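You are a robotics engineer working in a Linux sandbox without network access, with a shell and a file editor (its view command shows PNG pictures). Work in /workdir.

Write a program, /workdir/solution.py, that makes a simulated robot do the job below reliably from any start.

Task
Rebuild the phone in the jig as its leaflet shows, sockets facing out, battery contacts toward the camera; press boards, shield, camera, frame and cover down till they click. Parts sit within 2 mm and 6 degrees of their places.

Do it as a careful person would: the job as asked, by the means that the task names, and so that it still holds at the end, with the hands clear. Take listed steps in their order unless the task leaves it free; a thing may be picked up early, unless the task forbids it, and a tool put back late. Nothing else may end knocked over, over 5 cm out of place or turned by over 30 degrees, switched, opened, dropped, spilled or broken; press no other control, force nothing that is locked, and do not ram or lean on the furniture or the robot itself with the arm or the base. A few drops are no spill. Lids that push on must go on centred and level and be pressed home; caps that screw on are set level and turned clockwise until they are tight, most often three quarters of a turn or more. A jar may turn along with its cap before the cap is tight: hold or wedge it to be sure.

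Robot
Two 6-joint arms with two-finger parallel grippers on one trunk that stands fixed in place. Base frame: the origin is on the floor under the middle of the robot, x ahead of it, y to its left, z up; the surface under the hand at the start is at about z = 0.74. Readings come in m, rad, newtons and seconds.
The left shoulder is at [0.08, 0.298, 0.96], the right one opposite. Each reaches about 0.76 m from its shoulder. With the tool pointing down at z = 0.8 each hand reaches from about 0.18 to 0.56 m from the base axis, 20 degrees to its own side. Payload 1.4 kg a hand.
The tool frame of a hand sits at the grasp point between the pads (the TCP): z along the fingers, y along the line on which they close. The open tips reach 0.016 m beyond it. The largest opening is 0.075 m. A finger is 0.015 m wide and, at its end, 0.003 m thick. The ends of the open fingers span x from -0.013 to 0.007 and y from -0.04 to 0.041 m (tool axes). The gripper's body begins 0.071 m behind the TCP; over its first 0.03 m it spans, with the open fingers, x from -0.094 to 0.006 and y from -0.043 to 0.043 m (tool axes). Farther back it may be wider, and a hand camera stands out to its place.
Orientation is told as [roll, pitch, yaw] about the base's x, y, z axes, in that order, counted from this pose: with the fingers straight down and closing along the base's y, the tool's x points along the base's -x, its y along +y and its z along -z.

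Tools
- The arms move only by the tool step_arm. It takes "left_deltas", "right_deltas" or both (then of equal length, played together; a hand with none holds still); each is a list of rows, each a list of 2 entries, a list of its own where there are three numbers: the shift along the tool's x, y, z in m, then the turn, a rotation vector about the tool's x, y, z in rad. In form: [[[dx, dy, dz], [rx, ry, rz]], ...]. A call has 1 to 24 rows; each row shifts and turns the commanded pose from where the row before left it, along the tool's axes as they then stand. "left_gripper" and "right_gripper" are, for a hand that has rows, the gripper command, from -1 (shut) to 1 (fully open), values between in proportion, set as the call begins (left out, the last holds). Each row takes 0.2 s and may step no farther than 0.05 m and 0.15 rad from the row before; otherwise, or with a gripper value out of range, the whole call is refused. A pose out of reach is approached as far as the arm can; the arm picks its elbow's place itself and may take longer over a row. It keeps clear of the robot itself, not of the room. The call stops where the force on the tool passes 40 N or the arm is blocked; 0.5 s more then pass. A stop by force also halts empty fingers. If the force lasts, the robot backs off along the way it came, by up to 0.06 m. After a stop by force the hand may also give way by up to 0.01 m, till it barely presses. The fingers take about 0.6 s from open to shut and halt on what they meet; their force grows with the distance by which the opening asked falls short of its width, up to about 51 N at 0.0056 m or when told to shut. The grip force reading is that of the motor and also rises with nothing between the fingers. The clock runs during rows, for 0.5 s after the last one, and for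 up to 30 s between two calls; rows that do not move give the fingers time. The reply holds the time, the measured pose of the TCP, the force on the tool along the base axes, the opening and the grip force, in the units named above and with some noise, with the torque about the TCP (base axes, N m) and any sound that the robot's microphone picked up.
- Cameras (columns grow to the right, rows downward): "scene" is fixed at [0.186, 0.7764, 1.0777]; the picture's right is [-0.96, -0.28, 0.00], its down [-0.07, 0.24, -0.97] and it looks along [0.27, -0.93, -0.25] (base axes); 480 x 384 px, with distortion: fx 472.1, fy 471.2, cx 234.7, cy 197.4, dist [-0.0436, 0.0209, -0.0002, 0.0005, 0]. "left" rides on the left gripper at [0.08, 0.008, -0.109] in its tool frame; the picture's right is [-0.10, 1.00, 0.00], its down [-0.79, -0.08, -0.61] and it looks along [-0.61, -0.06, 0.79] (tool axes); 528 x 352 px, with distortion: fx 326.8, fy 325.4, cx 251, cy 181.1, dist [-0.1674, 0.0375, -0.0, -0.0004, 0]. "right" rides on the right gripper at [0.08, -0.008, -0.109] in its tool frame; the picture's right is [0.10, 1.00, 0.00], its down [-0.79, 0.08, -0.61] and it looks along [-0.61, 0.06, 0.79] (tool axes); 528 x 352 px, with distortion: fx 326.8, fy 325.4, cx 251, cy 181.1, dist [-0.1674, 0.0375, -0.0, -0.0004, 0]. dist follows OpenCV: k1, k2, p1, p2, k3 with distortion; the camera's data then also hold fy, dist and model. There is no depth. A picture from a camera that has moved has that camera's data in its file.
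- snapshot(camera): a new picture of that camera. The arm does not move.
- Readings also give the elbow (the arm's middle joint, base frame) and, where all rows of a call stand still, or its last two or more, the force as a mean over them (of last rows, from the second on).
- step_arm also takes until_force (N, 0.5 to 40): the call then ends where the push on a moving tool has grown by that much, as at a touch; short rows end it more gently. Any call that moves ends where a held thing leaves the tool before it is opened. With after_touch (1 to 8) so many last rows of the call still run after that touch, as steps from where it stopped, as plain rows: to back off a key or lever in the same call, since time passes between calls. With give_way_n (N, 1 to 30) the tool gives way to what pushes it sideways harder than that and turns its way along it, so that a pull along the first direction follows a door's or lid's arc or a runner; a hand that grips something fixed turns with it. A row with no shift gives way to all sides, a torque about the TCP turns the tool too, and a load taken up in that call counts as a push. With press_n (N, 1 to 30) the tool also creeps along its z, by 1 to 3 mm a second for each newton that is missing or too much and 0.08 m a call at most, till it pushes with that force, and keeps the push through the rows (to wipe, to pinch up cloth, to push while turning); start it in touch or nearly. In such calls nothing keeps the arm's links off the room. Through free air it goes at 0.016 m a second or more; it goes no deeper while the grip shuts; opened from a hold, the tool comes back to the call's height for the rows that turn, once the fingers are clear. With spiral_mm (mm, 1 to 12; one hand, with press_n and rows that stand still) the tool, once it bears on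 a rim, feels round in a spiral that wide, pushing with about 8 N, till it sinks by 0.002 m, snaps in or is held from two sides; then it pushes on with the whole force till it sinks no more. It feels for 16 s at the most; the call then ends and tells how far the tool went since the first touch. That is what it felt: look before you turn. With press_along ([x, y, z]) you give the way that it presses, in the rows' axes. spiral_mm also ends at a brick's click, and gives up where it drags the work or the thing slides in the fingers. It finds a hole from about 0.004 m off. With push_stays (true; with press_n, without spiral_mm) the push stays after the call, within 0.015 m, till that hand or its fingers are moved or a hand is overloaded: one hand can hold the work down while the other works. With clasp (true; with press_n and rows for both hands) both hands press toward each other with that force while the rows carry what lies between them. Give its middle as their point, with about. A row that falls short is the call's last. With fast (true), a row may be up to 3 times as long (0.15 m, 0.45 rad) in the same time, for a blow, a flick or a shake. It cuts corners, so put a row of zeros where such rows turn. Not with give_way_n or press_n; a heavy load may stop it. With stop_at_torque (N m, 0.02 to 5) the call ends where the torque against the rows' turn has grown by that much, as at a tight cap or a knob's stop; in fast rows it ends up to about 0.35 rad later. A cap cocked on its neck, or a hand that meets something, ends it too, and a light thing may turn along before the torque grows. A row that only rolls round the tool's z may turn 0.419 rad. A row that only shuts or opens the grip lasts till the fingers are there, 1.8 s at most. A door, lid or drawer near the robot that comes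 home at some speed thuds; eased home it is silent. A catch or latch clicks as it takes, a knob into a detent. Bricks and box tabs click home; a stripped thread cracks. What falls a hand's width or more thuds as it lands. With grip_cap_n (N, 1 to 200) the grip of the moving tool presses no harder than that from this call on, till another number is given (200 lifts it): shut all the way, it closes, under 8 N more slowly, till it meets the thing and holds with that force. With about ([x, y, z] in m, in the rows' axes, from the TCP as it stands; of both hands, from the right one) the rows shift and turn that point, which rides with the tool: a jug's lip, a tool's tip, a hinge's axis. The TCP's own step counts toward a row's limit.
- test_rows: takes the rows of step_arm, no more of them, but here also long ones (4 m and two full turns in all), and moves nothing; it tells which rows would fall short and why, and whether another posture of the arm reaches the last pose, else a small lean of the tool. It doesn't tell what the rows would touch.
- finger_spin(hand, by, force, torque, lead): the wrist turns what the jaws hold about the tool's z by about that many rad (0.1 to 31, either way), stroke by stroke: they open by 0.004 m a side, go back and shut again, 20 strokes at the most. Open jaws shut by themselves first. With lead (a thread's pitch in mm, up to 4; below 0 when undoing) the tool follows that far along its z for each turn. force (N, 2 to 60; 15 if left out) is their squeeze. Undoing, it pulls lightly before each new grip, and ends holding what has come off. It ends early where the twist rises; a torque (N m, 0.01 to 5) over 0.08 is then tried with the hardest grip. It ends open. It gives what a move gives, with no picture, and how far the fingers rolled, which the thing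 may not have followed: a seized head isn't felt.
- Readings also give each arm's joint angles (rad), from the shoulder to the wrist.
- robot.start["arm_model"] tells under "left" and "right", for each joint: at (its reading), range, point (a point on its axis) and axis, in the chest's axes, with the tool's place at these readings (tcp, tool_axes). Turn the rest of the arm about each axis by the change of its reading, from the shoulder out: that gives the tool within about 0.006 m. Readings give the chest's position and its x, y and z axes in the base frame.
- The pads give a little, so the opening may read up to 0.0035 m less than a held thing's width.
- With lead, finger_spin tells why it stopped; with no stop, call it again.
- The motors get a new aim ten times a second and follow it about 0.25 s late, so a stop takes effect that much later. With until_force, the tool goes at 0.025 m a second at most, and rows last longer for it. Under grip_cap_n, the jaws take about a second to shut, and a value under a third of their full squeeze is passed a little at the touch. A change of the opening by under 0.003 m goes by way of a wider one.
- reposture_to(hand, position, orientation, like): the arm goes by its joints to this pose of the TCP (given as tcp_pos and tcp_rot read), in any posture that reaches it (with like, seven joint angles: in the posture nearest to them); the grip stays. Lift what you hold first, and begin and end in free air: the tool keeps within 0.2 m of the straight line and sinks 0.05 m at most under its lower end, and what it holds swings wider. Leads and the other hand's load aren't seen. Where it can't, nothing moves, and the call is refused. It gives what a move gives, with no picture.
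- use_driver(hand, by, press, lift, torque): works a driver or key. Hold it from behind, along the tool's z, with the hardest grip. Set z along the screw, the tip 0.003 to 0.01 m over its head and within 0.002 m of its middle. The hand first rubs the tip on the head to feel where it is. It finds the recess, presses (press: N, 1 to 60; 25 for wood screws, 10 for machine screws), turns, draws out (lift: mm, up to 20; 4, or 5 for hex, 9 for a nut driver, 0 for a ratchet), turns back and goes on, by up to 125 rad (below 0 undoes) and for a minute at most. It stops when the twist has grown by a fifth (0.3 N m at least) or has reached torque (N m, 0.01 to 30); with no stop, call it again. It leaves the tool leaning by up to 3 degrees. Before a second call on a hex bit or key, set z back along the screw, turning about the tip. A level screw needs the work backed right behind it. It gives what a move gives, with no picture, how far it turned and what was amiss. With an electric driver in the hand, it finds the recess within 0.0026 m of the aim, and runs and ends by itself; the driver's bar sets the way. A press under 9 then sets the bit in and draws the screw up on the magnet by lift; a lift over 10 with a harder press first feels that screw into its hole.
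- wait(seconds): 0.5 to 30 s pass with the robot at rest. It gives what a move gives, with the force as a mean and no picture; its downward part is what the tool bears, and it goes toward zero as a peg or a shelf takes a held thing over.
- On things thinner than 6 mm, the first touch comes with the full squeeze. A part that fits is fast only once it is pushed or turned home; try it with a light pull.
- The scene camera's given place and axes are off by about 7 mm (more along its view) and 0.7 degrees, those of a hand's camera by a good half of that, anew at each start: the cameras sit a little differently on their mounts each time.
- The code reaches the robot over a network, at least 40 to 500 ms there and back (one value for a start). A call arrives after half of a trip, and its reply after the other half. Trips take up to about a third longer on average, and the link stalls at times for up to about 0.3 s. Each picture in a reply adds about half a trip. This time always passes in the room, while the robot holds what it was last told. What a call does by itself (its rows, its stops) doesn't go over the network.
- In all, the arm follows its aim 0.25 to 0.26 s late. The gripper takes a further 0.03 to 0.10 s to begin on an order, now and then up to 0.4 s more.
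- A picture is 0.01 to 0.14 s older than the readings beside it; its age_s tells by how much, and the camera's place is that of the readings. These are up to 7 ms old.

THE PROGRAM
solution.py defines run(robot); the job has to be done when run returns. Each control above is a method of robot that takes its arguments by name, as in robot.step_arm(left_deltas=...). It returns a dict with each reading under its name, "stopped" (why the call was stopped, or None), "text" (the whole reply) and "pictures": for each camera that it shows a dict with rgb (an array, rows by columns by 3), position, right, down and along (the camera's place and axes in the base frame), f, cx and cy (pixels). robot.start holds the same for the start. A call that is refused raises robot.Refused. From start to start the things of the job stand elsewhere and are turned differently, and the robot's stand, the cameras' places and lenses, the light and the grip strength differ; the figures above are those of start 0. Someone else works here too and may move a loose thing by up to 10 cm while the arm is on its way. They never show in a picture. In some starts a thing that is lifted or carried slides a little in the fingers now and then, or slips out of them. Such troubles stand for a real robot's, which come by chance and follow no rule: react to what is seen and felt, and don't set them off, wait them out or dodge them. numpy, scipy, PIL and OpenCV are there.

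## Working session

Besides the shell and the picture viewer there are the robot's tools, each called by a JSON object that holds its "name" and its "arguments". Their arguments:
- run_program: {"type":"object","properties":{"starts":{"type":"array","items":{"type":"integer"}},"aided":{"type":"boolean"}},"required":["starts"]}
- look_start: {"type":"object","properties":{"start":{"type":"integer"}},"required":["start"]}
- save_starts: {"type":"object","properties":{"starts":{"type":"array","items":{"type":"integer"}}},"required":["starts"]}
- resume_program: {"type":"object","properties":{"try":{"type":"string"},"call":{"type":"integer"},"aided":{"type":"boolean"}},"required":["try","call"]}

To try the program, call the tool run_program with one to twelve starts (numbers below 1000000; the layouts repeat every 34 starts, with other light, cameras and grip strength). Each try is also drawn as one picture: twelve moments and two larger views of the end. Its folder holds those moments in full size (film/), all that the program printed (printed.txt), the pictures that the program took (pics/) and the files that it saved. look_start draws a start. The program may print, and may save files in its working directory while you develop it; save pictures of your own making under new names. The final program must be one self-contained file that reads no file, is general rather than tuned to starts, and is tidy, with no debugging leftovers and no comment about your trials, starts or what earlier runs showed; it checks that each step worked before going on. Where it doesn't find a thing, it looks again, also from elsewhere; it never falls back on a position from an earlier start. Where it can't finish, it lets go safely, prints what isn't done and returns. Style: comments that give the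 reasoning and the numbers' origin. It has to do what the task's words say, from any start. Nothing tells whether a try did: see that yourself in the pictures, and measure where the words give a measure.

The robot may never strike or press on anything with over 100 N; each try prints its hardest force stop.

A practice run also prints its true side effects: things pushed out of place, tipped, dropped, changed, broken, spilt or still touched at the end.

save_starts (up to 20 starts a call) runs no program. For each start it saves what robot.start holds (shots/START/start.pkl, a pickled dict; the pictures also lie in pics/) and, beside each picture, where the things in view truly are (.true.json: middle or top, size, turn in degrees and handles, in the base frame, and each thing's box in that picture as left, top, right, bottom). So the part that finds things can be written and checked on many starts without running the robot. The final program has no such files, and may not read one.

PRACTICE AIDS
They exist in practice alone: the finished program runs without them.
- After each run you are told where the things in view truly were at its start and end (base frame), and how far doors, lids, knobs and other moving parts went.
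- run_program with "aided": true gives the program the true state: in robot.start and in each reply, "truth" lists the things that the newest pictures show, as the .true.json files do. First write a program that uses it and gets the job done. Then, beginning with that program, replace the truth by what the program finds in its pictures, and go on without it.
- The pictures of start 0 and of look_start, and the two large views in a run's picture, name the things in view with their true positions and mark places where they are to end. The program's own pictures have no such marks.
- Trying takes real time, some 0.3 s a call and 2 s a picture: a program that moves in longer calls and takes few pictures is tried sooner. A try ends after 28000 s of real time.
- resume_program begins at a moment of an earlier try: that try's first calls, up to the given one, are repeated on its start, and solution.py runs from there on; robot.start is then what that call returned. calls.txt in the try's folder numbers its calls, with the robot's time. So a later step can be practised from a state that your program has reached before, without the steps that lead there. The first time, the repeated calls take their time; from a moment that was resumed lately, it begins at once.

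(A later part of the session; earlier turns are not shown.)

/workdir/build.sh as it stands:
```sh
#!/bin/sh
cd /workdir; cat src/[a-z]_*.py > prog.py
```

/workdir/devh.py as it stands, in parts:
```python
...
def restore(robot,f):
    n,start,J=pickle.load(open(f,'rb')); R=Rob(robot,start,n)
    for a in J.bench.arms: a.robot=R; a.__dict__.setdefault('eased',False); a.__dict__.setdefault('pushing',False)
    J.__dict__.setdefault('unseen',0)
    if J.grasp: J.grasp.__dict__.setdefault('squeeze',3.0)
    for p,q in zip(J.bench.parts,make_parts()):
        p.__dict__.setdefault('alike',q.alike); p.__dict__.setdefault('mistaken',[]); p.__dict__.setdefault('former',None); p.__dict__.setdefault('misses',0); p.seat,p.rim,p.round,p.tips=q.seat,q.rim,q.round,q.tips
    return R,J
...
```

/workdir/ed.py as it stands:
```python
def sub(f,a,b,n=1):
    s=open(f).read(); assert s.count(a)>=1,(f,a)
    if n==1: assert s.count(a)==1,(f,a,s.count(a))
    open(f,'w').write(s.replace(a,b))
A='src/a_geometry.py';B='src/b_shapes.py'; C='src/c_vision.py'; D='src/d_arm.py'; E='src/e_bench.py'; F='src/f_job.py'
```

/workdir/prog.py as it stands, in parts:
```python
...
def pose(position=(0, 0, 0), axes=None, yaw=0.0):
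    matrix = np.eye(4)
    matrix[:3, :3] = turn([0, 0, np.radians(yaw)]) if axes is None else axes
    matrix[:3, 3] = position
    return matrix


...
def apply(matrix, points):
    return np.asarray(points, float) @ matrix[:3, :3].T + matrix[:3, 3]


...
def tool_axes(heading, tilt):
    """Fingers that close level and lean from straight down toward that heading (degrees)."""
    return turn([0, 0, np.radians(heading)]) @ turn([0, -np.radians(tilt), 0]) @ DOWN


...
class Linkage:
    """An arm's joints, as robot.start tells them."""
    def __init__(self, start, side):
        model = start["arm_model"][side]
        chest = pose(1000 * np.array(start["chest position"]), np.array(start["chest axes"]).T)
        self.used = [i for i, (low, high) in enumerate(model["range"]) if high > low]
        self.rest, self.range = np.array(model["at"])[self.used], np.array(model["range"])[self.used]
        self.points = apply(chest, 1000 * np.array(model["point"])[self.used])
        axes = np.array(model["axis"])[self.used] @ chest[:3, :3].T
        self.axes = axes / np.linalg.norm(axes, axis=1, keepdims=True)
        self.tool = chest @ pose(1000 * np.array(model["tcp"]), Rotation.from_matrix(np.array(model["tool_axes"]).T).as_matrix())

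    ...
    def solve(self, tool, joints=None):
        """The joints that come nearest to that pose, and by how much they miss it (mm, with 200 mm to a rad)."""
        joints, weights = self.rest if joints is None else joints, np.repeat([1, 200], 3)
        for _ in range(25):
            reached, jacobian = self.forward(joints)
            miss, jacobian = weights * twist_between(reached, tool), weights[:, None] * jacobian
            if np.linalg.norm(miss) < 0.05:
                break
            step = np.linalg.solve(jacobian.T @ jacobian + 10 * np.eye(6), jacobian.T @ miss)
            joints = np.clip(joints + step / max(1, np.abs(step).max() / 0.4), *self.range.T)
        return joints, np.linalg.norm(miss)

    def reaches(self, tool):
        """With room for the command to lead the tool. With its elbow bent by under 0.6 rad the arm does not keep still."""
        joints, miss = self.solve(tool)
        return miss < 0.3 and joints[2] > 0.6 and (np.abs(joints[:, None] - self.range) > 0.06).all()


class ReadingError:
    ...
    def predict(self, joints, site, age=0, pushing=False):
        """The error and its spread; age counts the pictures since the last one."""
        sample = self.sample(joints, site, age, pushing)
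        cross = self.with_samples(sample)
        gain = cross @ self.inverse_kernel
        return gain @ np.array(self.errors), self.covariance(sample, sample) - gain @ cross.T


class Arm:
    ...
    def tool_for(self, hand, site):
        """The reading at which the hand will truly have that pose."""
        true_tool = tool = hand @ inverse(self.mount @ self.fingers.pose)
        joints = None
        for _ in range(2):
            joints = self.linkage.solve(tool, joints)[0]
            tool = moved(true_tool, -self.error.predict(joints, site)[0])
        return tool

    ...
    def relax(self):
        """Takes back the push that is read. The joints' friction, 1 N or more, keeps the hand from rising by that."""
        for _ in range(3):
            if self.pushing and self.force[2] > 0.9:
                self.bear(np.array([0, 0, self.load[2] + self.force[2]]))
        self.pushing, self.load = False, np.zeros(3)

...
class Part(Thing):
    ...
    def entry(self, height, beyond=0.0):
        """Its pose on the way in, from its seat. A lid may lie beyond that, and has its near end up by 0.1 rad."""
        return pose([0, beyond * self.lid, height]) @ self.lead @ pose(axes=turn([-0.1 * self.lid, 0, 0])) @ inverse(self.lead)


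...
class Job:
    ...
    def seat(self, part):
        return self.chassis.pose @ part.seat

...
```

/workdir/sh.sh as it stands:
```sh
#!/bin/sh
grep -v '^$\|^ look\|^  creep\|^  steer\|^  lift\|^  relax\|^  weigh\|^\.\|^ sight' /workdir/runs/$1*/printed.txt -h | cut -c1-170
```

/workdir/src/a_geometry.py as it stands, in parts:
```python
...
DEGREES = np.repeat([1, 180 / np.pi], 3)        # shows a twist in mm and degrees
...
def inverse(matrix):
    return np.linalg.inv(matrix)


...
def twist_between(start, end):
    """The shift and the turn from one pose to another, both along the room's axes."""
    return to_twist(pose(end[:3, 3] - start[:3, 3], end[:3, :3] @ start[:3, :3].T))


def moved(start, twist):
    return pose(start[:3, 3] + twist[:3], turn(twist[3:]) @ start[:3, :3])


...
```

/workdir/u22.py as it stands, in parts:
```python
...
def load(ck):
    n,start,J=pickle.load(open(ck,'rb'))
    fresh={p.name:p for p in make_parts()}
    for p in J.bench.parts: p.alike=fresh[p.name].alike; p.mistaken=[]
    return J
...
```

```bash
cd /workdir; ./sh.sh 054 | head -120
```

```text
===== buzzer
pick[197] buzzer left 0 50
no good hold of the buzzer
RECOVER[211] 18.2
   TRUTH[211] buzzer xy [-155.2 -150.7] yaw 26.0 tilt 0 [0.754, 0.759] chassis [0.623, 0.048, 0.767] -90.0
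pick[214] buzzer left 0 50
picked[233] tip [-0.  -1.1  1.6] rot [-0.6 -0.8 -0.3] 10.1
hover[242]  edge [ 0.4  0.5  5.7 -0.3  0.   0.1] F [-2.2  1.3  0.7] tips [-0.1 -0.8  1.6] 10.1
rubbed[253]  edge [ 0.1 -0.8  0.7 -3.4  0.   0.1] F [-8.6  5.5  1.6] tips [-0.1 -0.8  0.9] 10.1
INSPECT[262] buzzer [ 0.   0.5  0.2  6.7 -0.  -0. ] sd [0.2 0.3 0.1 0.7 0.7 0.8] False 0
   TRUTH[262] buzzer xy [-0.1  1.3] yaw 13.0 tilt 12 [0.767, 0.775] chassis [0.623, 0.048, 0.767] -90.0
The buzzer lies 0.5 mm and 6.7 degrees off its place.
===== earphone socket
pick[262] earphone socket left 0 50
picked[279] tip [ 0.  -0.7  2.8] rot [-0.8 -0.4  0.2] 7.8
TAMP[279]
   TRUTH[279] buzzer xy [-0.1  1.3] yaw 13.0 tilt 12 [0.767, 0.775] chassis [0.623, 0.048, 0.767] -90.0
hover[288]  edge [ 0.6  0.2  2.2  0.3 -0.5  0.3] F [-3.4  2.3  1.6] tips [ 0.1 -1.   2.5] 7.8
TAMPED[303]
INSPECT[307] buzzer [-0.4 -0.7 -0.2  0.4  0.1  0. ] sd [0.3 0.3 0.1 0.9 0.9 2. ] False 0
   TRUTH[307] buzzer xy [-0.1  0.3] yaw 14.0 tilt 1 [0.767, 0.772] chassis [0.623, 0.048, 0.767] -90.0
The buzzer lies 0.8 mm and 0.4 degrees off its place.
hover[318]  edge [ 0.7 -0.2  4.6  0.2 -0.  -0.1] F [ 0.4 -1.2 -0.2] tips [ 0.2 -0.7  2.4] 7.8
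rubbed[329]  edge [-0.  -0.6  0.2 -0.1 -0.4  1.2] F [-3.6  2.1  2.8] tips [ 0.2 -0.9  2.4] 7.8
INSPECT[339] earphone socket [ 0.4  0.1  0.  -0.2 -0.   0.5] sd [0.3 0.3 0.1 0.7 0.9 1.4] False 0
   TRUTH[339] earphone socket xy [0.6 0.6] yaw 1.0 tilt 0 [0.767, 0.772] chassis [0.623, 0.048, 0.767] -90.0
   TRUTH[339] buzzer xy [-0.1  0.3] yaw 13.0 tilt 0 [0.767, 0.772] chassis [0.623, 0.048, 0.767] -90.0
The earphone socket lies 0.4 mm and 0.5 degrees off its place.
===== port board
pick[339] port board left 0 30
picked[361] tip [-0.1 -1.6  2.1] rot [-1.3 -0.8 -0.5] 7.8
hover[372]  edge [-0.1 -0.5  2.6 -0.   0.5  0.5] F [-1.8  1.9  0.8] tips [ 0.4 -1.6  2.1] 7.8
   [380] t=587.3  ['heard: snap']
rubbed[380]  edge [ 0.  -0.1  0.7  0.2  0.4  0.2] F [ 0.6 -0.3  1. ] tips [ 0.4 -1.7  2.1] 7.8
INSPECT[390] port board [0.1 0.2 0.1 0.2 0.4 0.4] sd [0.2 0.3 0.3 0.8 0.7 0.7] True 0
   TRUTH[390] port board xy [ 0.4 -0.1] yaw 0.0 tilt 0 [0.767, 0.772] chassis [0.623, 0.048, 0.767] -90.0
   TRUTH[390] buzzer xy [-0.1  0.3] yaw 13.0 tilt 0 [0.767, 0.772] chassis [0.623, 0.048, 0.767] -90.0
The port board has clicked in 0.3 mm and 0.6 degrees off its place.
===== speaker
pick[390] speaker left 0 30
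picked[422] tip [-0.   0.8  2.4] rot [1.  0.1 0.2] 16.0
hover[430]  edge [ 0.5 -0.7  4.  -0.1 -0.1 -0.2] F [-1.   0.7  1.5] tips [-0.1  0.8  2.4] 16.0
rubbed[435]  edge [ 0.  -0.4  0.2  0.3  0.1  0.1] F [-0.5 -0.2  2.6] tips [-0.1  0.8  2.4] 16.0
INSPECT[443] speaker [ 0.6  0.3  0.  -0.  -0.4  0.2] sd [0.2 0.2 0.1 0.7 0.7 1.2] False 0
   TRUTH[443] speaker xy [0.9 1. ] yaw 0.0 tilt 0 [0.767, 0.772] chassis [0.623, 0.048, 0.767] -90.0
   TRUTH[443] buzzer xy [-0.1  0.3] yaw 13.0 tilt 0 [0.767, 0.772] chassis [0.623, 0.048, 0.767] -90.0
The speaker lies 0.6 mm and 0.4 degrees off its place.
===== frame
pick[443] frame left 0 45
picked[460] tip [-0.  -0.1  0.2] rot [ 0.1  0.2 -0.7] 58.1
hover[475]  edge [-0.1  4.1  4.5 -5.5 -0.7 -0.1] F [-1.6  1.6  0. ] tips [ -0.  -28.3  -0.2] 58.1
   [514] t=780.9  ['heard: snap']
hooked[514]  edge [ 0.2 -0.4 -3.8 -2.  -0.   0. ] F [-6.8  4.6  3.7] tips [  0.  -28.3   0.1] 58.2
INSPECT[522] frame [-0.1  0.2 -0.3 -0.1 -0.2 -0.1] sd [0.1 0.1 0.1 0.1 0.1 0.1] True 0
   TRUTH[522] frame xy [-0.1  0.1] yaw 0.0 tilt 0 [0.766, 0.774] chassis [0.623, 0.048, 0.767] -90.0
   TRUTH[522] buzzer xy [-0.1  0.3] yaw 13.0 tilt 0 [0.767, 0.772] chassis [0.623, 0.048, 0.767] -90.0
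The frame has clicked in 0.0 mm and 0.3 degrees off its place.
===== battery
pick[522] battery right 0 50
picked[549] tip [-0.1  0.3  3. ] rot [-0.2 -0.  -0.5] 39.0
hover[565]  edge [ 0.6 -0.8  8.  -0.5 -0.5 -0.2] F [2.6 1.7 0. ] tips [-0.1  1.2  2.9] 39.0
rubbed[577]  edge [-0.3  0.3  4.2 -0.4 -0.5 -0.4] F [ 3.5  2.1 -0.1] tips [-0.1  1.3  2.8] 39.0
INSPECT[585] battery [-0.3  0.1  0.1  1.4  0.4  0.3] sd [0.2 0.3 0.1 0.2 0.2 0.5] False 0
   TRUTH[585] battery xy [-0.6  0.7] yaw 0.0 tilt 0 [0.767, 0.774] chassis [0.623, 0.048, 0.767] -90.0
   TRUTH[585] buzzer xy [-0.1  0.3] yaw 13.0 tilt 0 [0.767, 0.772] chassis [0.623, 0.048, 0.767] -90.0
The battery lies 0.3 mm and 1.5 degrees off its place.
===== cover
pick[585] cover right 0 50
the grey board is not to be seen
RECOVER[607] 75.0
   TRUTH[607] cover xy [195.9 -60.9] yaw 22.0 tilt 0 [0.752, 0.757] chassis [0.623, 0.048, 0.767] -90.0
pick[607] cover right 0 50
picked[630] tip [0.2 0.9 1.4] rot [ 0.8  0.3 -0.2] 57.9
hover[671]  edge [ 5.  -2.8  2.6 -0.1  0.1  0.3] F [ 0.4 -0.2  3.1] tips [  0.1 -28.    1.2] 57.9
SETDOWN[671]
pick[689] cover right 0 50
picked[705] tip [ 0.1 -0.8  1.2] rot [-0.3 -0.5  0.7] 57.9
hover[730]  edge [ 1.4  0.   2.5 -2.2  0.4  0.9] F [ 6.8  9.  -0.7] tips [ -0.2 -27.4   1.9] 57.9
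SETDOWN[730]
pick[750] cover right 0 50
picked[765] tip [ 0.1 -1.6  0.9] rot [-0.7 -0.3  0.3] 57.9
hover[794]  edge [ 1.7  0.3  1.6 -1.5  1.7 -0.4] F [-2.7 -0.9 -1.3] tips [  0.1 -29.8   3.2] 57.9
SETDOWN[794]
pick[810] cover right 0 50
picked[826] tip [-0.  -0.2  1.1] rot [-0.1 -0.6  1.4] 57.9
hover[859]  edge [ 1.4  0.8 10.3  2.   0.3  0.5] F [-4.5 -3.4  0.8] tips [ -0.  -27.    3.3] 57.9
SETDOWN[859]
pick[874] cover right 0 50
picked[891] tip [0.1 0.3 0.6] rot [-0.  -0.7  0.4] 57.9
hover[909]  edge [ 3.4 10.2  1.3 -0.4 -1.  -0.4] F [-6.2 -5.5  3.9] tips [  0.2 -28.    0.7] 57.9
SETDOWN[909]
pick[926] cover right 0 50
picked[945] tip [ 0.2 -0.9  1.3] rot [-0.2 -0.3  0.1] 57.9
hover[976]  edge [ 0.6 -0.7  4.6  0.5  0.5  0.8] F [-0.1  0.8 -0.9] tips [  0.  -28.2   1.8] 57.9
SETDOWN[976]
pick[993] cover right 0 50
picked[1010] tip [0.2 1.3 1.4] rot [ 0.9  0.1 -0.4] 57.9
hover[1026]  edge [-0.   2.6  5.5 -5.7 -0.2  0.1] F [2.2 1.3 1. ] tips [ -0.1 -26.7   1.3] 57.9
hooked[1069]  edge [-0.4 -1.5  0.7 -1.4  0.   0.3] F [0.2 0.4 1.1] tips [ -0.1 -26.    1.7] 58.2
   [1071] t=1613.0  ['heard: snap']
INSPECT[1082] cover [ 0.5 -0.1  0.1 -0.1 -0.3  0.2] sd [0.1 0.2 0.1 0.1 0.1 0.1] True 0
   TRUTH[1082] cover xy [-0.1  0.1] yaw 0.0 tilt 0 [0.771, 0.775] chassis [0.623, 0.048, 0.767] -90.0
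   TRUTH[1082] buzzer xy [-0.1 -0.7] yaw 13.0 tilt 0 [0.767, 0.772] chassis [0.623, 0.048, 0.767] -90.0
The cover has clicked in 0.5 mm and 0.3 degrees off its place.
END calls 1082 real 1703
```

```bash
cd /workdir; grep -v '^$\|^  weigh' runs/054*/printed.txt | sed -n '/^===== cover/,/^pick\[750/p' | cut -c1-330
```

```text
===== cover
.ck 585 t=895.6 real=729
pick[585] cover right 0 50
 look[587] r 0.1s q0.69 d [-3.1 -0.2  0.4  0.  -0.1 -0.4] gre0.57 cov0.79 fin0.78
  creep[590] (1.7 4.1 19.4) (1.5 -1.4 2.8) (1.5 -1.0 0.9) rot [ 0.   0.2 -0.2]
 look[591] r 0.1s q0.51 d [ 1.6 -0.2  1.   0.3 -0.1  0.3] gre0.49 cov0.57 fin0.83
  creep[596] (1.7 0.5 9.1) (2.0 -2.0 4.0) (0.5 -4.8 -1.8) (-0.3 -4.0 -1.6) (-0.0 -2.5 -1.4) (-0.5 -1.5 -0.7) rot [-0.1  0.1  0.2]
 look[597] r 0.1s q0.37 d [ 1.4  0.3 -0.6  0.1  0.2  0.1] gre0.38 cov0.33 fin0.83
 look[598] r 0.1s q0.37 d [ 1.4  0.5 -0.6  0.1  0.2  0.2] gre0.36 cov0.45 fin0.84
 sight[601] right grey board False 
 sight[603] right grey board False 
 sight[605] right grey board False 
 sight[607] right grey board False 
the grey board is not to be seen
RECOVER[607] 75.0
   TRUTH[607] cover xy [195.9 -60.9] yaw 22.0 tilt 0 [0.752, 0.757] chassis [0.623, 0.048, 0.767] -90.0
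pick[607] cover right 0 50
 look[609] r 0.1s q0.70 d [ 0.6  0.1  0.1  0.  -0.  -0. ] gre0.57 cov0.80 fin0.84
  creep[612] (0.0 7.4 20.1) (-0.1 1.0 4.8) (-0.3 -0.2 0.4) rot [-0.3  0.   0.1]
 look[613] r 0.2s q0.56 d [ 0.2 -0.1  0.1  0.1 -0.  -0. ] gre0.52 cov0.69 fin0.79
  creep[619] (-0.5 -0.2 7.6) (0.4 -3.3 2.6) (-0.3 -4.2 0.4) (-0.1 -4.8 -1.4) (0.1 -2.6 -1.3) (0.5 -2.4 -1.3) (0.0 -0.1 -0.7) rot [-0.  -0.1  0.1]
 look[620] r 0.2s q0.41 d [-0.1 -0.5 -0.3  0.   0.  -0. ] gre0.37 cov0.57 fin0.83
  creep[622] (0.4 -0.5 -1.1) (0.6 -0.5 -0.9) (0.6 -0.2 -0.7) rot [ 0.1 -0.1  0.1]
 look[623] r 0.2s q0.42 d [-0.1 -0.1 -0.3  0.   0.  -0. ] gre0.39 cov0.59 fin0.83
  creep[624] (0.6 -0.4 -1.0) (0.8 0.9 -0.4) rot [ 0.4 -0.1  0.1]
 look[625] r 0.1s q0.44 d [-0.2 -0.1  0.1  0.   0.   0. ] gre0.40 cov0.61 fin0.82
 look[627] r 0.2s q0.46 d [ 0.  -0.2 -0.2  0.   0.  -0. ] gre0.41 cov0.66 fin0.79
  lift[630] F-0.1 (0.1 -0.1 1.5|-1.1) (4.4 0.9 10.8|-1.2) (4.8 1.3 31.0|-1.2)
picked[630] tip [0.2 0.9 1.4] rot [ 0.8  0.3 -0.2] 57.9
.ck 630 t=978.0 real=809
 look[632] r 0.3s q0.67 d [-0.   0.1 -0.2 -0.  -0.1  0.1] jig0.40 cha0.72 fin0.73 cov0.61
.look[632]  edge [ 1.7  5.3 50.2 -5.3  0.3 -0.1] F [-6.3 -6.7 -0.5] tips [  0.1 -27.2   1.4] 57.9
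  creep[637] (-6.2 -4.6 24.5) (-4.9 -4.7 1.7) (-5.4 -3.4 3.3) (-2.1 -0.4 3.6) (-0.9 -0.6 -0.8) rot [-0.7  0.2  0.1]
 look[638] r 0.6s q0.31 d [ 0.7 -0.6  0.5 -0.1 -0.   0. ] jig0.29 cha0.32 fin0.75 cov0.05
.look[638]  edge [ 6.2  8.3 -2.5 -5.8 -1.  -0.4] F [-7.1 -5.5  2.4] tips [  0.1 -27.2   1.4] 57.9
  creep[648] (-0.6 -0.1 5.3) (-0.2 1.9 4.9) (-0.8 3.3 5.4) (-1.8 3.8 4.3) (-1.3 3.8 4.1) (-0.7 3.6 3.2) (-1.2 3.6 3.4) (-1.2 3.7 3.4) (0.1 3.5 3.0) (0.3 2.8 3.3) (0.1 2.5 3.4) rot [ 0.2  0.4 -0.3]
 look[649] r 0.6s q0.33 d [ 0.   0.1  0.4  0.1 -0.  -0. ] jig0.29 cha0.39 fin0.72 cov0.74
.look[649]  edge [ 6.3 11.3  2.8 -0.1 -0.7 -0.8] F [5.6 4.3 3.4] tips [  0.1 -27.3   1.3] 57.9
  creep[659] (-0.4 3.6 11.1) (-0.2 3.1 10.1) (-0.6 1.8 9.4) (-1.4 1.2 8.3) (-1.6 1.2 7.9) (-2.2 1.1 7.5) (-2.2 0.8 6.7) (-2.3 0.7 6.4) (-2.1 0.2 5.6) (-1.8 0.1 4.5) (-1.6 -0.0 4.2) rot [3.2 0.8 0.1]
 look[660] r 0.9s q0.14 d [ 0.4 -0.4 -0.   0.1  0.1 -0. ] jig0.11 cha0.18 fin0.75 cov0.39
.look[660]  edge [ 5.   8.3 -2.1 -0.7 -0.3 -0.2] F [-5.2 -4.1  7.5] tips [  0.1 -27.4   1.4] 57.9
  creep[670] (3.3 5.0 -5.8) (2.8 4.5 -5.9) (2.1 3.6 -6.1) (1.6 -0.9 -7.2) (3.5 -4.4 -8.5) (3.7 -6.9 -9.3) (3.6 -8.5 -9.4) (4.5 -8.4 -10.3) (4.8 -8.0 -10.3) (4.3 -6.9 -8.8) (3.4 -7.1 -9.3) rot [ 1.  -0.   0.3]
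 look[671] r 1.2s q0.38 d [ 1.7 -3.6  0.4 -0.1 -0.2 -0.2] jig0.29 cha0.56 fin0.70 cov0.75
.look[671]  edge [ 5.  -2.8  2.6 -0.1  0.1  0.3] F [ 0.4 -0.2  3.1] tips [  0.1 -28.    1.2] 57.9
hover[671]  edge [ 5.  -2.8  2.6 -0.1  0.1  0.3] F [ 0.4 -0.2  3.1] tips [  0.1 -28.    1.2] 57.9
SETDOWN[671]
 look[673] r 0.3s q0.61 d [-0.1 -0.  -0.2  0.1  0.   0. ] gre0.61 fin0.76 cov0.79
  creep[679] (-0.2 3.9 18.0) (0.7 -0.2 5.5) (1.5 -2.8 -0.9) (1.4 -3.7 -2.2) (1.2 -3.5 -2.1) (1.1 -0.3 -0.0) rot [ 0.3 -0.1  0.1]
 look[680] r 0.3s q0.50 d [-0.   0.3 -0.3 -0.   0.1 -0. ] gre0.50 fin0.78 cov0.78
  creep[683] (0.9 -0.2 5.3) (0.5 0.3 1.5) (0.2 2.5 3.2) (-0.5 1.2 0.2) rot [ 0.1  0.1 -0.1]
 look[684] r 0.2s q0.50 d [-0.1  0.1 -0.2  0.1  0.1  0. ] gre0.50 fin0.80 cov0.78
  lift[689] F1.6 (0.8 0.3 1.5|-1.0) (3.2 0.7 6.4|-1.8) (6.3 1.6 14.2|-0.9) (7.2 2.6 36.9|-2.3)
pick[689] cover right 0 50
 look[691] r 0.1s q0.73 d [ 0.6 -0.   0.6  0.1 -0.1  0. ] gre0.65 cov0.81 fin0.82
  creep[694] (-0.2 5.3 18.9) (0.1 1.1 5.3) (0.9 -0.3 1.6) rot [-0.3 -0.3  0. ]
 look[695] r 0.1s q0.49 d [-0.1  0.5 -0.8  0.   0.1  0. ] gre0.48 cov0.51 fin0.79
  creep[699] (0.4 -0.5 7.7) (0.3 -1.5 3.3) (-0.3 -3.7 -1.8) (-0.6 -3.6 -1.5) (-0.4 -0.9 -0.4) rot [-0.6 -0.   0.1]
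 look[700] r 0.1s q0.47 d [ 0.1 -0.3  0.2  0.   0.   0. ] gre0.44 cov0.60 fin0.81
 look[702] r 0.2s q0.49 d [-0.1 -0.1 -0.   0.   0.  -0. ] gre0.45 cov0.64 fin0.77
  lift[705] F1.5 (0.7 0.1 1.3|-2.8) (3.9 0.9 7.2|-1.3) (6.4 1.4 30.2|-3.2)
picked[705] tip [ 0.1 -0.8  1.2] rot [-0.3 -0.5  0.7] 57.9
.ck 705 t=1088.5 real=964
 look[707] r 0.3s q0.72 d [ 0.9 -0.5  0.6  0.  -0.1  0. ] jig0.57 cha0.73 fin0.68 cov0.69
.look[707]  edge [ 7.2 11.6 37.3 -4.7 -0.6 -0.1] F [-9.3 -7.2  0. ] tips [  0.1 -28.8   1.1] 57.9
  creep[718] (-5.6 -4.9 23.9) (-3.7 -6.0 3.8) (-6.0 -1.8 3.0) (-5.7 -0.3 1.6) (-5.0 -0.2 0.8) (-4.8 -0.2 0.0) (-5.0 -0.6 0.5) (-4.0 -0.5 -1.0) (-4.1 0.0 -0.8) (-2.9 -0.5 0.3) (-3.2 -0.4 0.0) rot [-0.4  0.3  0.1]
 look[719] r 1.1s q0.27 d [-0.7  1.4 -1.2  0.   0.  -0.1] jig0.31 cha0.19 fin0.69 cov0.49
.look[719]  edge [ 3.2  7.4  4.2 -1.2 -0.5 -0.3] F [-4.  -0.9  1. ] tips [  0.  -27.9   1.8] 57.9
  creep[729] (2.3 5.0 0.5) (2.5 4.7 1.6) (2.8 4.5 1.8) (1.7 1.0 -0.6) (1.7 -0.4 -2.3) (1.1 -0.8 -2.1) (1.1 -2.2 -2.8) (0.7 -3.7 -4.2) (1.4 -2.6 0.8) (1.7 -2.9 -0.9) (0.7 -2.6 -3.9) rot [2.  0.8 0.4]
 look[730] r 0.6s q0.40 d [-1.4  1.  -2.3 -0.1  0.   0. ] jig0.31 cha0.60 fin0.71 cov0.67
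.look[730]  edge [ 1.4  0.   2.5 -2.2  0.4  0.9] F [ 6.8  9.  -0.7] tips [ -0.2 -27.4   1.9] 57.9
hover[730]  edge [ 1.4  0.   2.5 -2.2  0.4  0.9] F [ 6.8  9.  -0.7] tips [ -0.2 -27.4   1.9] 57.9
SETDOWN[730]
 look[732] r 0.4s q0.62 d [ 0.   0.2  0.1  0.1 -0.  -0. ] gre0.62 fin0.77 cov0.75
  creep[736] (0.8 5.2 19.2) (0.7 -1.1 4.0) (0.8 -1.7 0.4) (0.9 -1.4 0.5) rot [-0.   0.2  0.3]
 look[737] r 0.2s q0.51 d [-0.2  0.1 -0.1  0.1 -0.   0. ] gre0.51 fin0.79 cov0.72
  creep[745] (0.8 -1.4 5.9) (2.1 -2.1 0.9) (1.5 -1.5 0.4) (0.7 -1.7 -0.5) (0.3 -1.7 -0.4) (0.5 -0.8 -1.7) (-0.1 -0.7 -1.7) (-0.2 -0.6 -1.6) (-0.5 1.4 -0.0) rot [0.5 0.1 0.1]
 look[746] r 0.1s q0.46 d [-0.2 -0.3 -0.1 -0.1  0.   0. ] gre0.46 fin0.79 cov0.73
  lift[750] F0.6 (1.7 0.5 2.2|-3.5) (5.2 1.6 11.3|-3.3) (6.0 2.1 32.6|-2.1)
pick[750] cover right 0 50
```

```bash
cd /workdir; cat > u25.py <<'EOF'
from devh import *
n,start,J=pickle.load(open('runs/054_start55/ck_630.pkl','rb'))
arm=J.grasp.arm; part=arm.held; site=J.jig
for h in (45,17.6,11.6,6,0):
    hand=J.seat(part)@part.entry(h,3.5)@inverse(part.pose)@arm.fingers.pose
    true_tool=tool=hand@inverse(arm.mount@arm.fingers.pose)
    joints=None
    print('h',h)
    for it in range(6):
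        joints,miss=arm.linkage.solve(tool,joints)
        e=arm.error.predict(joints,site)[0]
        print('  ',it,joints,round(miss,1),'resid',(twist_between(moved(tool,e),true_tool)*DEGREES).round(1))
        tool=moved(true_tool,-e)
print(arm.linkage.range)
EOF
python3 u25.py; cat src/a_geometry.py; ls runs/054_start55/pics | tail -3
```

```text
h 45
   0 [0.65 1.38 0.29 0.81 2.03 0.53] 57.3 resid [-15.2   2.3  10.    2.9  -1.8   0.5]
   1 [0.67 1.15 0.73 0.55 2.01 0.55] 0.0 resid [-0.4  0.9  1.7  0.2  0.  -0.1]
   2 [0.67 1.15 0.72 0.56 2.01 0.55] 0.0 resid [-0. -0. -0.  0.  0.  0.]
   3 [0.67 1.15 0.72 0.56 2.01 0.55] 0.0 resid [ 0.  0.  0. -0. -0. -0.]
   4 [0.67 1.15 0.72 0.56 2.01 0.55] 0.0 resid [ 0. -0.  0.  0.  0. -0.]
   5 [0.67 1.15 0.72 0.56 2.01 0.55] 0.0 resid [ 0. -0.  0.  0.  0. -0.]
h 17.6
   0 [0.65 1.44 0.27 0.76 2.03 0.53] 2.4 resid [-15.2   2.5  10.    2.9  -1.8   0.5]
   1 [0.67 1.18 0.79 0.46 2.01 0.55] 0.0 resid [-0.5  1.1  1.9  0.2 -0.  -0.1]
   2 [0.67 1.18 0.78 0.47 2.02 0.55] 0.0 resid [-0. -0. -0.  0.  0.  0.]
   3 [0.67 1.17 0.78 0.47 2.01 0.55] 0.0 resid [ 0. -0.  0. -0.  0. -0.]
   4 [0.67 1.17 0.78 0.47 2.01 0.55] 0.0 resid [ 0.  0.  0. -0.  0. -0.]
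   5 [0.67 1.17 0.78 0.47 2.01 0.55] 0.0 resid [ 0.  0.  0. -0.  0. -0.]
h 11.6
   0 [0.65 1.44 0.31 0.73 2.03 0.53] 1.3 resid [-15.1   2.7  10.1   3.   -1.9   0.5]
   1 [0.67 1.18 0.8  0.45 2.02 0.55] 0.0 resid [-0.5  1.1  1.9  0.2 -0.  -0.1]
   2 [0.67 1.18 0.8  0.45 2.02 0.55] 0.0 resid [-0. -0. -0.  0.  0.  0.]
   3 [0.67 1.18 0.8  0.45 2.02 0.55] 0.0 resid [ 0. -0.  0. -0.  0. -0.]
   4 [0.67 1.18 0.8  0.45 2.02 0.55] 0.0 resid [ 0.  0.  0.  0.  0. -0.]
   5 [0.67 1.18 0.8  0.45 2.02 0.55] 0.0 resid [ 0.  0.  0.  0.  0. -0.]
h 6
   0 [0.65 1.5  0.21 0.77 2.03 0.53] 0.6 resid [-15.3   2.4  10.    2.9  -1.8   0.5]
   1 [0.67 2.06 0.03 1.54 2.02 0.55] 438.8 resid [  4.3  -3.8 -13.1  -1.   -0.7  -0.6]
   2 [0.66 2.06 0.03 1.54 2.04 0.55] 431.9 resid [-0.   0.  -0.1  0.  -0.   0. ]
   3 [0.66 2.06 0.03 1.54 2.04 0.55] 432.0 resid [ 0. -0.  0. -0.  0. -0.]
   4 [0.66 2.06 0.03 1.54 2.04 0.55] 432.0 resid [ 0. -0.  0. -0.  0. -0.]
   5 [0.66 2.06 0.03 1.54 2.04 0.55] 432.0 resid [-0.  0. -0.  0. -0.  0.]
h 0
   0 [0.65 1.49 0.24 0.75 2.03 0.53] 0.2 resid [-15.2   2.6  10.    2.9  -1.9   0.5]
   1 [0.67 1.2  0.82 0.42 2.02 0.55] 0.0 resid [-0.5  1.3  2.1  0.2 -0.  -0.1]
   2 [0.67 1.2  0.81 0.42 2.02 0.56] 0.0 resid [-0. -0. -0.  0.  0.  0.]
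   3 [0.67 1.2  0.81 0.42 2.02 0.56] 0.0 resid [ 0. -0.  0. -0.  0. -0.]
   4 [0.67 1.2  0.81 0.42 2.02 0.56] 0.0 resid [ 0.  0.  0. -0. -0.  0.]
   5 [0.67 1.2  0.81 0.42 2.02 0.56] 0.0 resid [ 0.  0.  0. -0. -0.  0.]
[[-2.58  3.02]
 [-1.54  2.06]
 [ 0.03  3.05]
 [-1.54  1.54]
 [ 0.03  3.11]
 [-2.06  2.06]]
import copy
import itertools
import re

import cv2
import numpy as np
from scipy.linalg import block_diag
from scipy.ndimage import gaussian_filter1d
from scipy.spatial import ConvexHull
from scipy.spatial.transform import Rotation


# ---------------------------------------------------------------------------------------------
# Poses are 4 x 4 matrices in mm. A twist is a small shift (mm) followed by a turn (rad), and a
# spread is the covariance of such a twist.

DEGREES = np.repeat([1, 180 / np.pi], 3)        # shows a twist in mm and degrees


def turn(vector):
    return cv2.Rodrigues(np.array(vector, float))[0]


def pose(position=(0, 0, 0), axes=None, yaw=0.0):
    matrix = np.eye(4)
    matrix[:3, :3] = turn([0, 0, np.radians(yaw)]) if axes is None else axes
    matrix[:3, 3] = position
    return matrix


def inverse(matrix):
    return np.linalg.inv(matrix)


def apply(matrix, points):
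    return np.asarray(points, float) @ matrix[:3, :3].T + matrix[:3, 3]


def from_twist(twist):
    return pose(twist[:3], turn(twist[3:]))


def to_twist(matrix):
    return np.r_[matrix[:3, 3], Rotation.from_matrix(matrix[:3, :3]).as_rotvec()]


def twist_between(start, end):
    """The shift and the turn from one pose to another, both along the room's axes."""
    return to_twist(pose(end[:3, 3] - start[:3, 3], end[:3, :3] @ start[:3, :3].T))


def moved(start, twist):
    return pose(start[:3, 3] + twist[:3], turn(twist[3:]) @ start[:3, :3])


def raised(start, height):
    return pose([0, 0, height]) @ start


def adjoint(matrix):
    """Carries a twist from the axes of a pose into those that the pose is given in."""
    axes = matrix[:3, :3]
    return np.block([[axes, np.cross(matrix[:3, 3], axes, axisb=0, axisc=0)], [np.zeros((3, 3)), axes]])


def spread(shift, degrees):
    """A spread from standard deviations along and about the three axes."""
    return np.diag(np.r_[np.broadcast_to(shift, 3), np.radians(np.broadcast_to(degrees, 3))] ** 2)


def root(covariance):
    values, vectors = np.linalg.eigh(covariance)
    return vectors * np.sqrt(np.maximum(values, 0))


def yaw_of(matrix):
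    return np.degrees(np.arctan2(matrix[1, 0], matrix[0, 0]))


def lean_of(matrix):
    return np.degrees(np.arccos(np.clip(matrix[2, 2], -1, 1)))


993_right.png
999_right.json
999_right.png
```

```bash
cd /workdir; cp prog.py old/prog_054.py; python3 - <<'EOF'
from ed import *
sub(D,'''        for _ in range(25):
            reached, jacobian''','''        for _ in range(40):
            reached, jacobian''')
sub(D,'''            step = np.linalg.solve(jacobian.T @ jacobian + 10 * np.eye(6), jacobian.T @ miss)
            joints = np.clip(joints + step / max(1, np.abs(step).max() / 0.4), *self.range.T)
''','''            # Damped by the miss itself, so that a pose out of reach does no harm.
            step = np.linalg.solve(jacobian.T @ jacobian + (10 + miss @ miss) * np.eye(6), jacobian.T @ miss)
            joints = np.clip(joints + step, *self.range.T)
''')
sub(D,'''        self.points = apply(chest''','''        self.range[2, 0] = 0.3      # the arm is straight at about 0.25 rad; below that the elbow would bend the other way
        self.points = apply(chest''')
sub(D,'''        for _ in range(2):
            joints = self.linkage.solve(tool, joints)[0]
            tool = moved(true_tool''','''        for _ in range(3):
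            joints = self.linkage.solve(tool, joints)[0]
            tool = moved(true_tool''')
sub('devh.py',"a.robot=R;","a.robot=R; a.linkage.range[2,0]=0.3;")
EOF
./build.sh; cat > u26.py <<'EOF'
from devh import *
import importlib.util
sp=importlib.util.spec_from_file_location('oldp','old/prog_054.py'); O=importlib.util.module_from_spec(sp); sp.loader.exec_module(O)
n,start,J=pickle.load(open('runs/054_start55/ck_630.pkl','rb'))
rng=np.random.default_rng(0)
for side in ('left','right'):
    a,b=Linkage(start,side),O.Linkage(start,side); c={}; t=[0,0]; dj=0
    for i in range(1500):
        T=pose([rng.uniform(220,720),rng.uniform(-450,450),rng.uniform(750,1050)],tool_axes(rng.uniform(-100,100),rng.uniform(0,55)))
        t0=time.process_time(); ra=a.reaches(T); t1=time.process_time(); rb=b.reaches(T); t[0]+=t1-t0; t[1]+=time.process_time()-t1
        c[bool(ra),bool(rb)]=c.get((bool(ra),bool(rb)),0)+1
        if ra and rb: dj=max(dj,np.abs(a.solve(T)[0]-b.solve(T)[0]).max())
        elif ra!=rb: print(ra,a.solve(T),b.solve(T))
    print(side,c,t,dj)
EOF
python3 u26.py | tail -30; sed -i 's/^arm=J.grasp.arm;/arm=J.grasp.arm; arm.linkage.range[2,0]=0.3;/; s/range(6)/range(4)/' u25.py; python3 u25.py | head -25
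```

```text
left {(False, False): 950, (True, True): 550} [14.000034436000034, 9.262144407999964] 0.0007158802762124994
right {(True, True): 525, (False, False): 975} [14.28091316500004, 9.404001065000038] 0.0010934523951664499
h 45
   0 [0.65 1.4  0.3  0.81 2.03 0.53] 19.6 resid [-14.9   2.5   9.7   2.9  -1.8   0.5]
   1 [0.67 1.16 0.72 0.55 2.01 0.55] 0.0 resid [-0.7  0.7  1.9  0.2  0.  -0. ]
   2 [0.67 1.15 0.72 0.56 2.01 0.55] 0.0 resid [-0. -0.  0.  0.  0.  0.]
   3 [0.67 1.15 0.72 0.56 2.01 0.55] 0.0 resid [ 0. -0.  0. -0.  0. -0.]
h 17.6
   0 [0.65 1.44 0.3  0.76 2.03 0.53] 14.0 resid [-14.9   2.7   9.8   2.9  -1.9   0.4]
   1 [0.67 1.18 0.79 0.47 2.02 0.55] 0.0 resid [-0.7  1.   2.1  0.2 -0.  -0.1]
   2 [0.67 1.18 0.78 0.47 2.02 0.55] 0.0 resid [-0. -0.  0.  0.  0.  0.]
   3 [0.67 1.17 0.78 0.47 2.01 0.55] 0.0 resid [ 0. -0.  0. -0.  0. -0.]
h 11.6
   0 [0.65 1.45 0.3  0.75 2.03 0.53] 12.2 resid [-14.9   2.7   9.8   2.9  -1.9   0.4]
   1 [0.67 1.19 0.8  0.45 2.02 0.55] 0.0 resid [-0.7  1.   2.1  0.2 -0.  -0.1]
   2 [0.67 1.18 0.8  0.45 2.02 0.55] 0.0 resid [-0. -0.  0.  0.  0.  0.]
   3 [0.67 1.18 0.8  0.45 2.02 0.55] 0.0 resid [ 0. -0.  0. -0.  0. -0.]
h 6
   0 [0.65 1.46 0.3  0.74 2.03 0.53] 10.3 resid [-15.    2.8   9.9   2.9  -1.9   0.4]
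   1 [0.67 1.19 0.8  0.43 2.02 0.55] 0.0 resid [-0.8  1.1  2.1  0.2 -0.  -0.1]
   2 [0.67 1.19 0.8  0.44 2.02 0.55] 0.0 resid [-0. -0.  0.  0.  0.  0.]
   3 [0.67 1.19 0.8  0.44 2.02 0.55] 0.0 resid [ 0. -0.  0. -0.  0. -0.]
h 0
   0 [0.65 1.47 0.3  0.72 2.03 0.53] 7.6 resid [-15.    2.8   9.9   2.9  -1.9   0.4]
   1 [0.67 1.2  0.81 0.42 2.02 0.55] 0.0 resid [-0.8  1.1  2.1  0.2 -0.  -0.1]
   2 [0.67 1.2  0.81 0.42 2.02 0.55] 0.0 resid [-0. -0.  0.  0.  0.  0.]
   3 [0.67 1.2  0.81 0.42 2.02 0.56] 0.0 resid [ 0. -0.  0. -0.  0. -0.]
```

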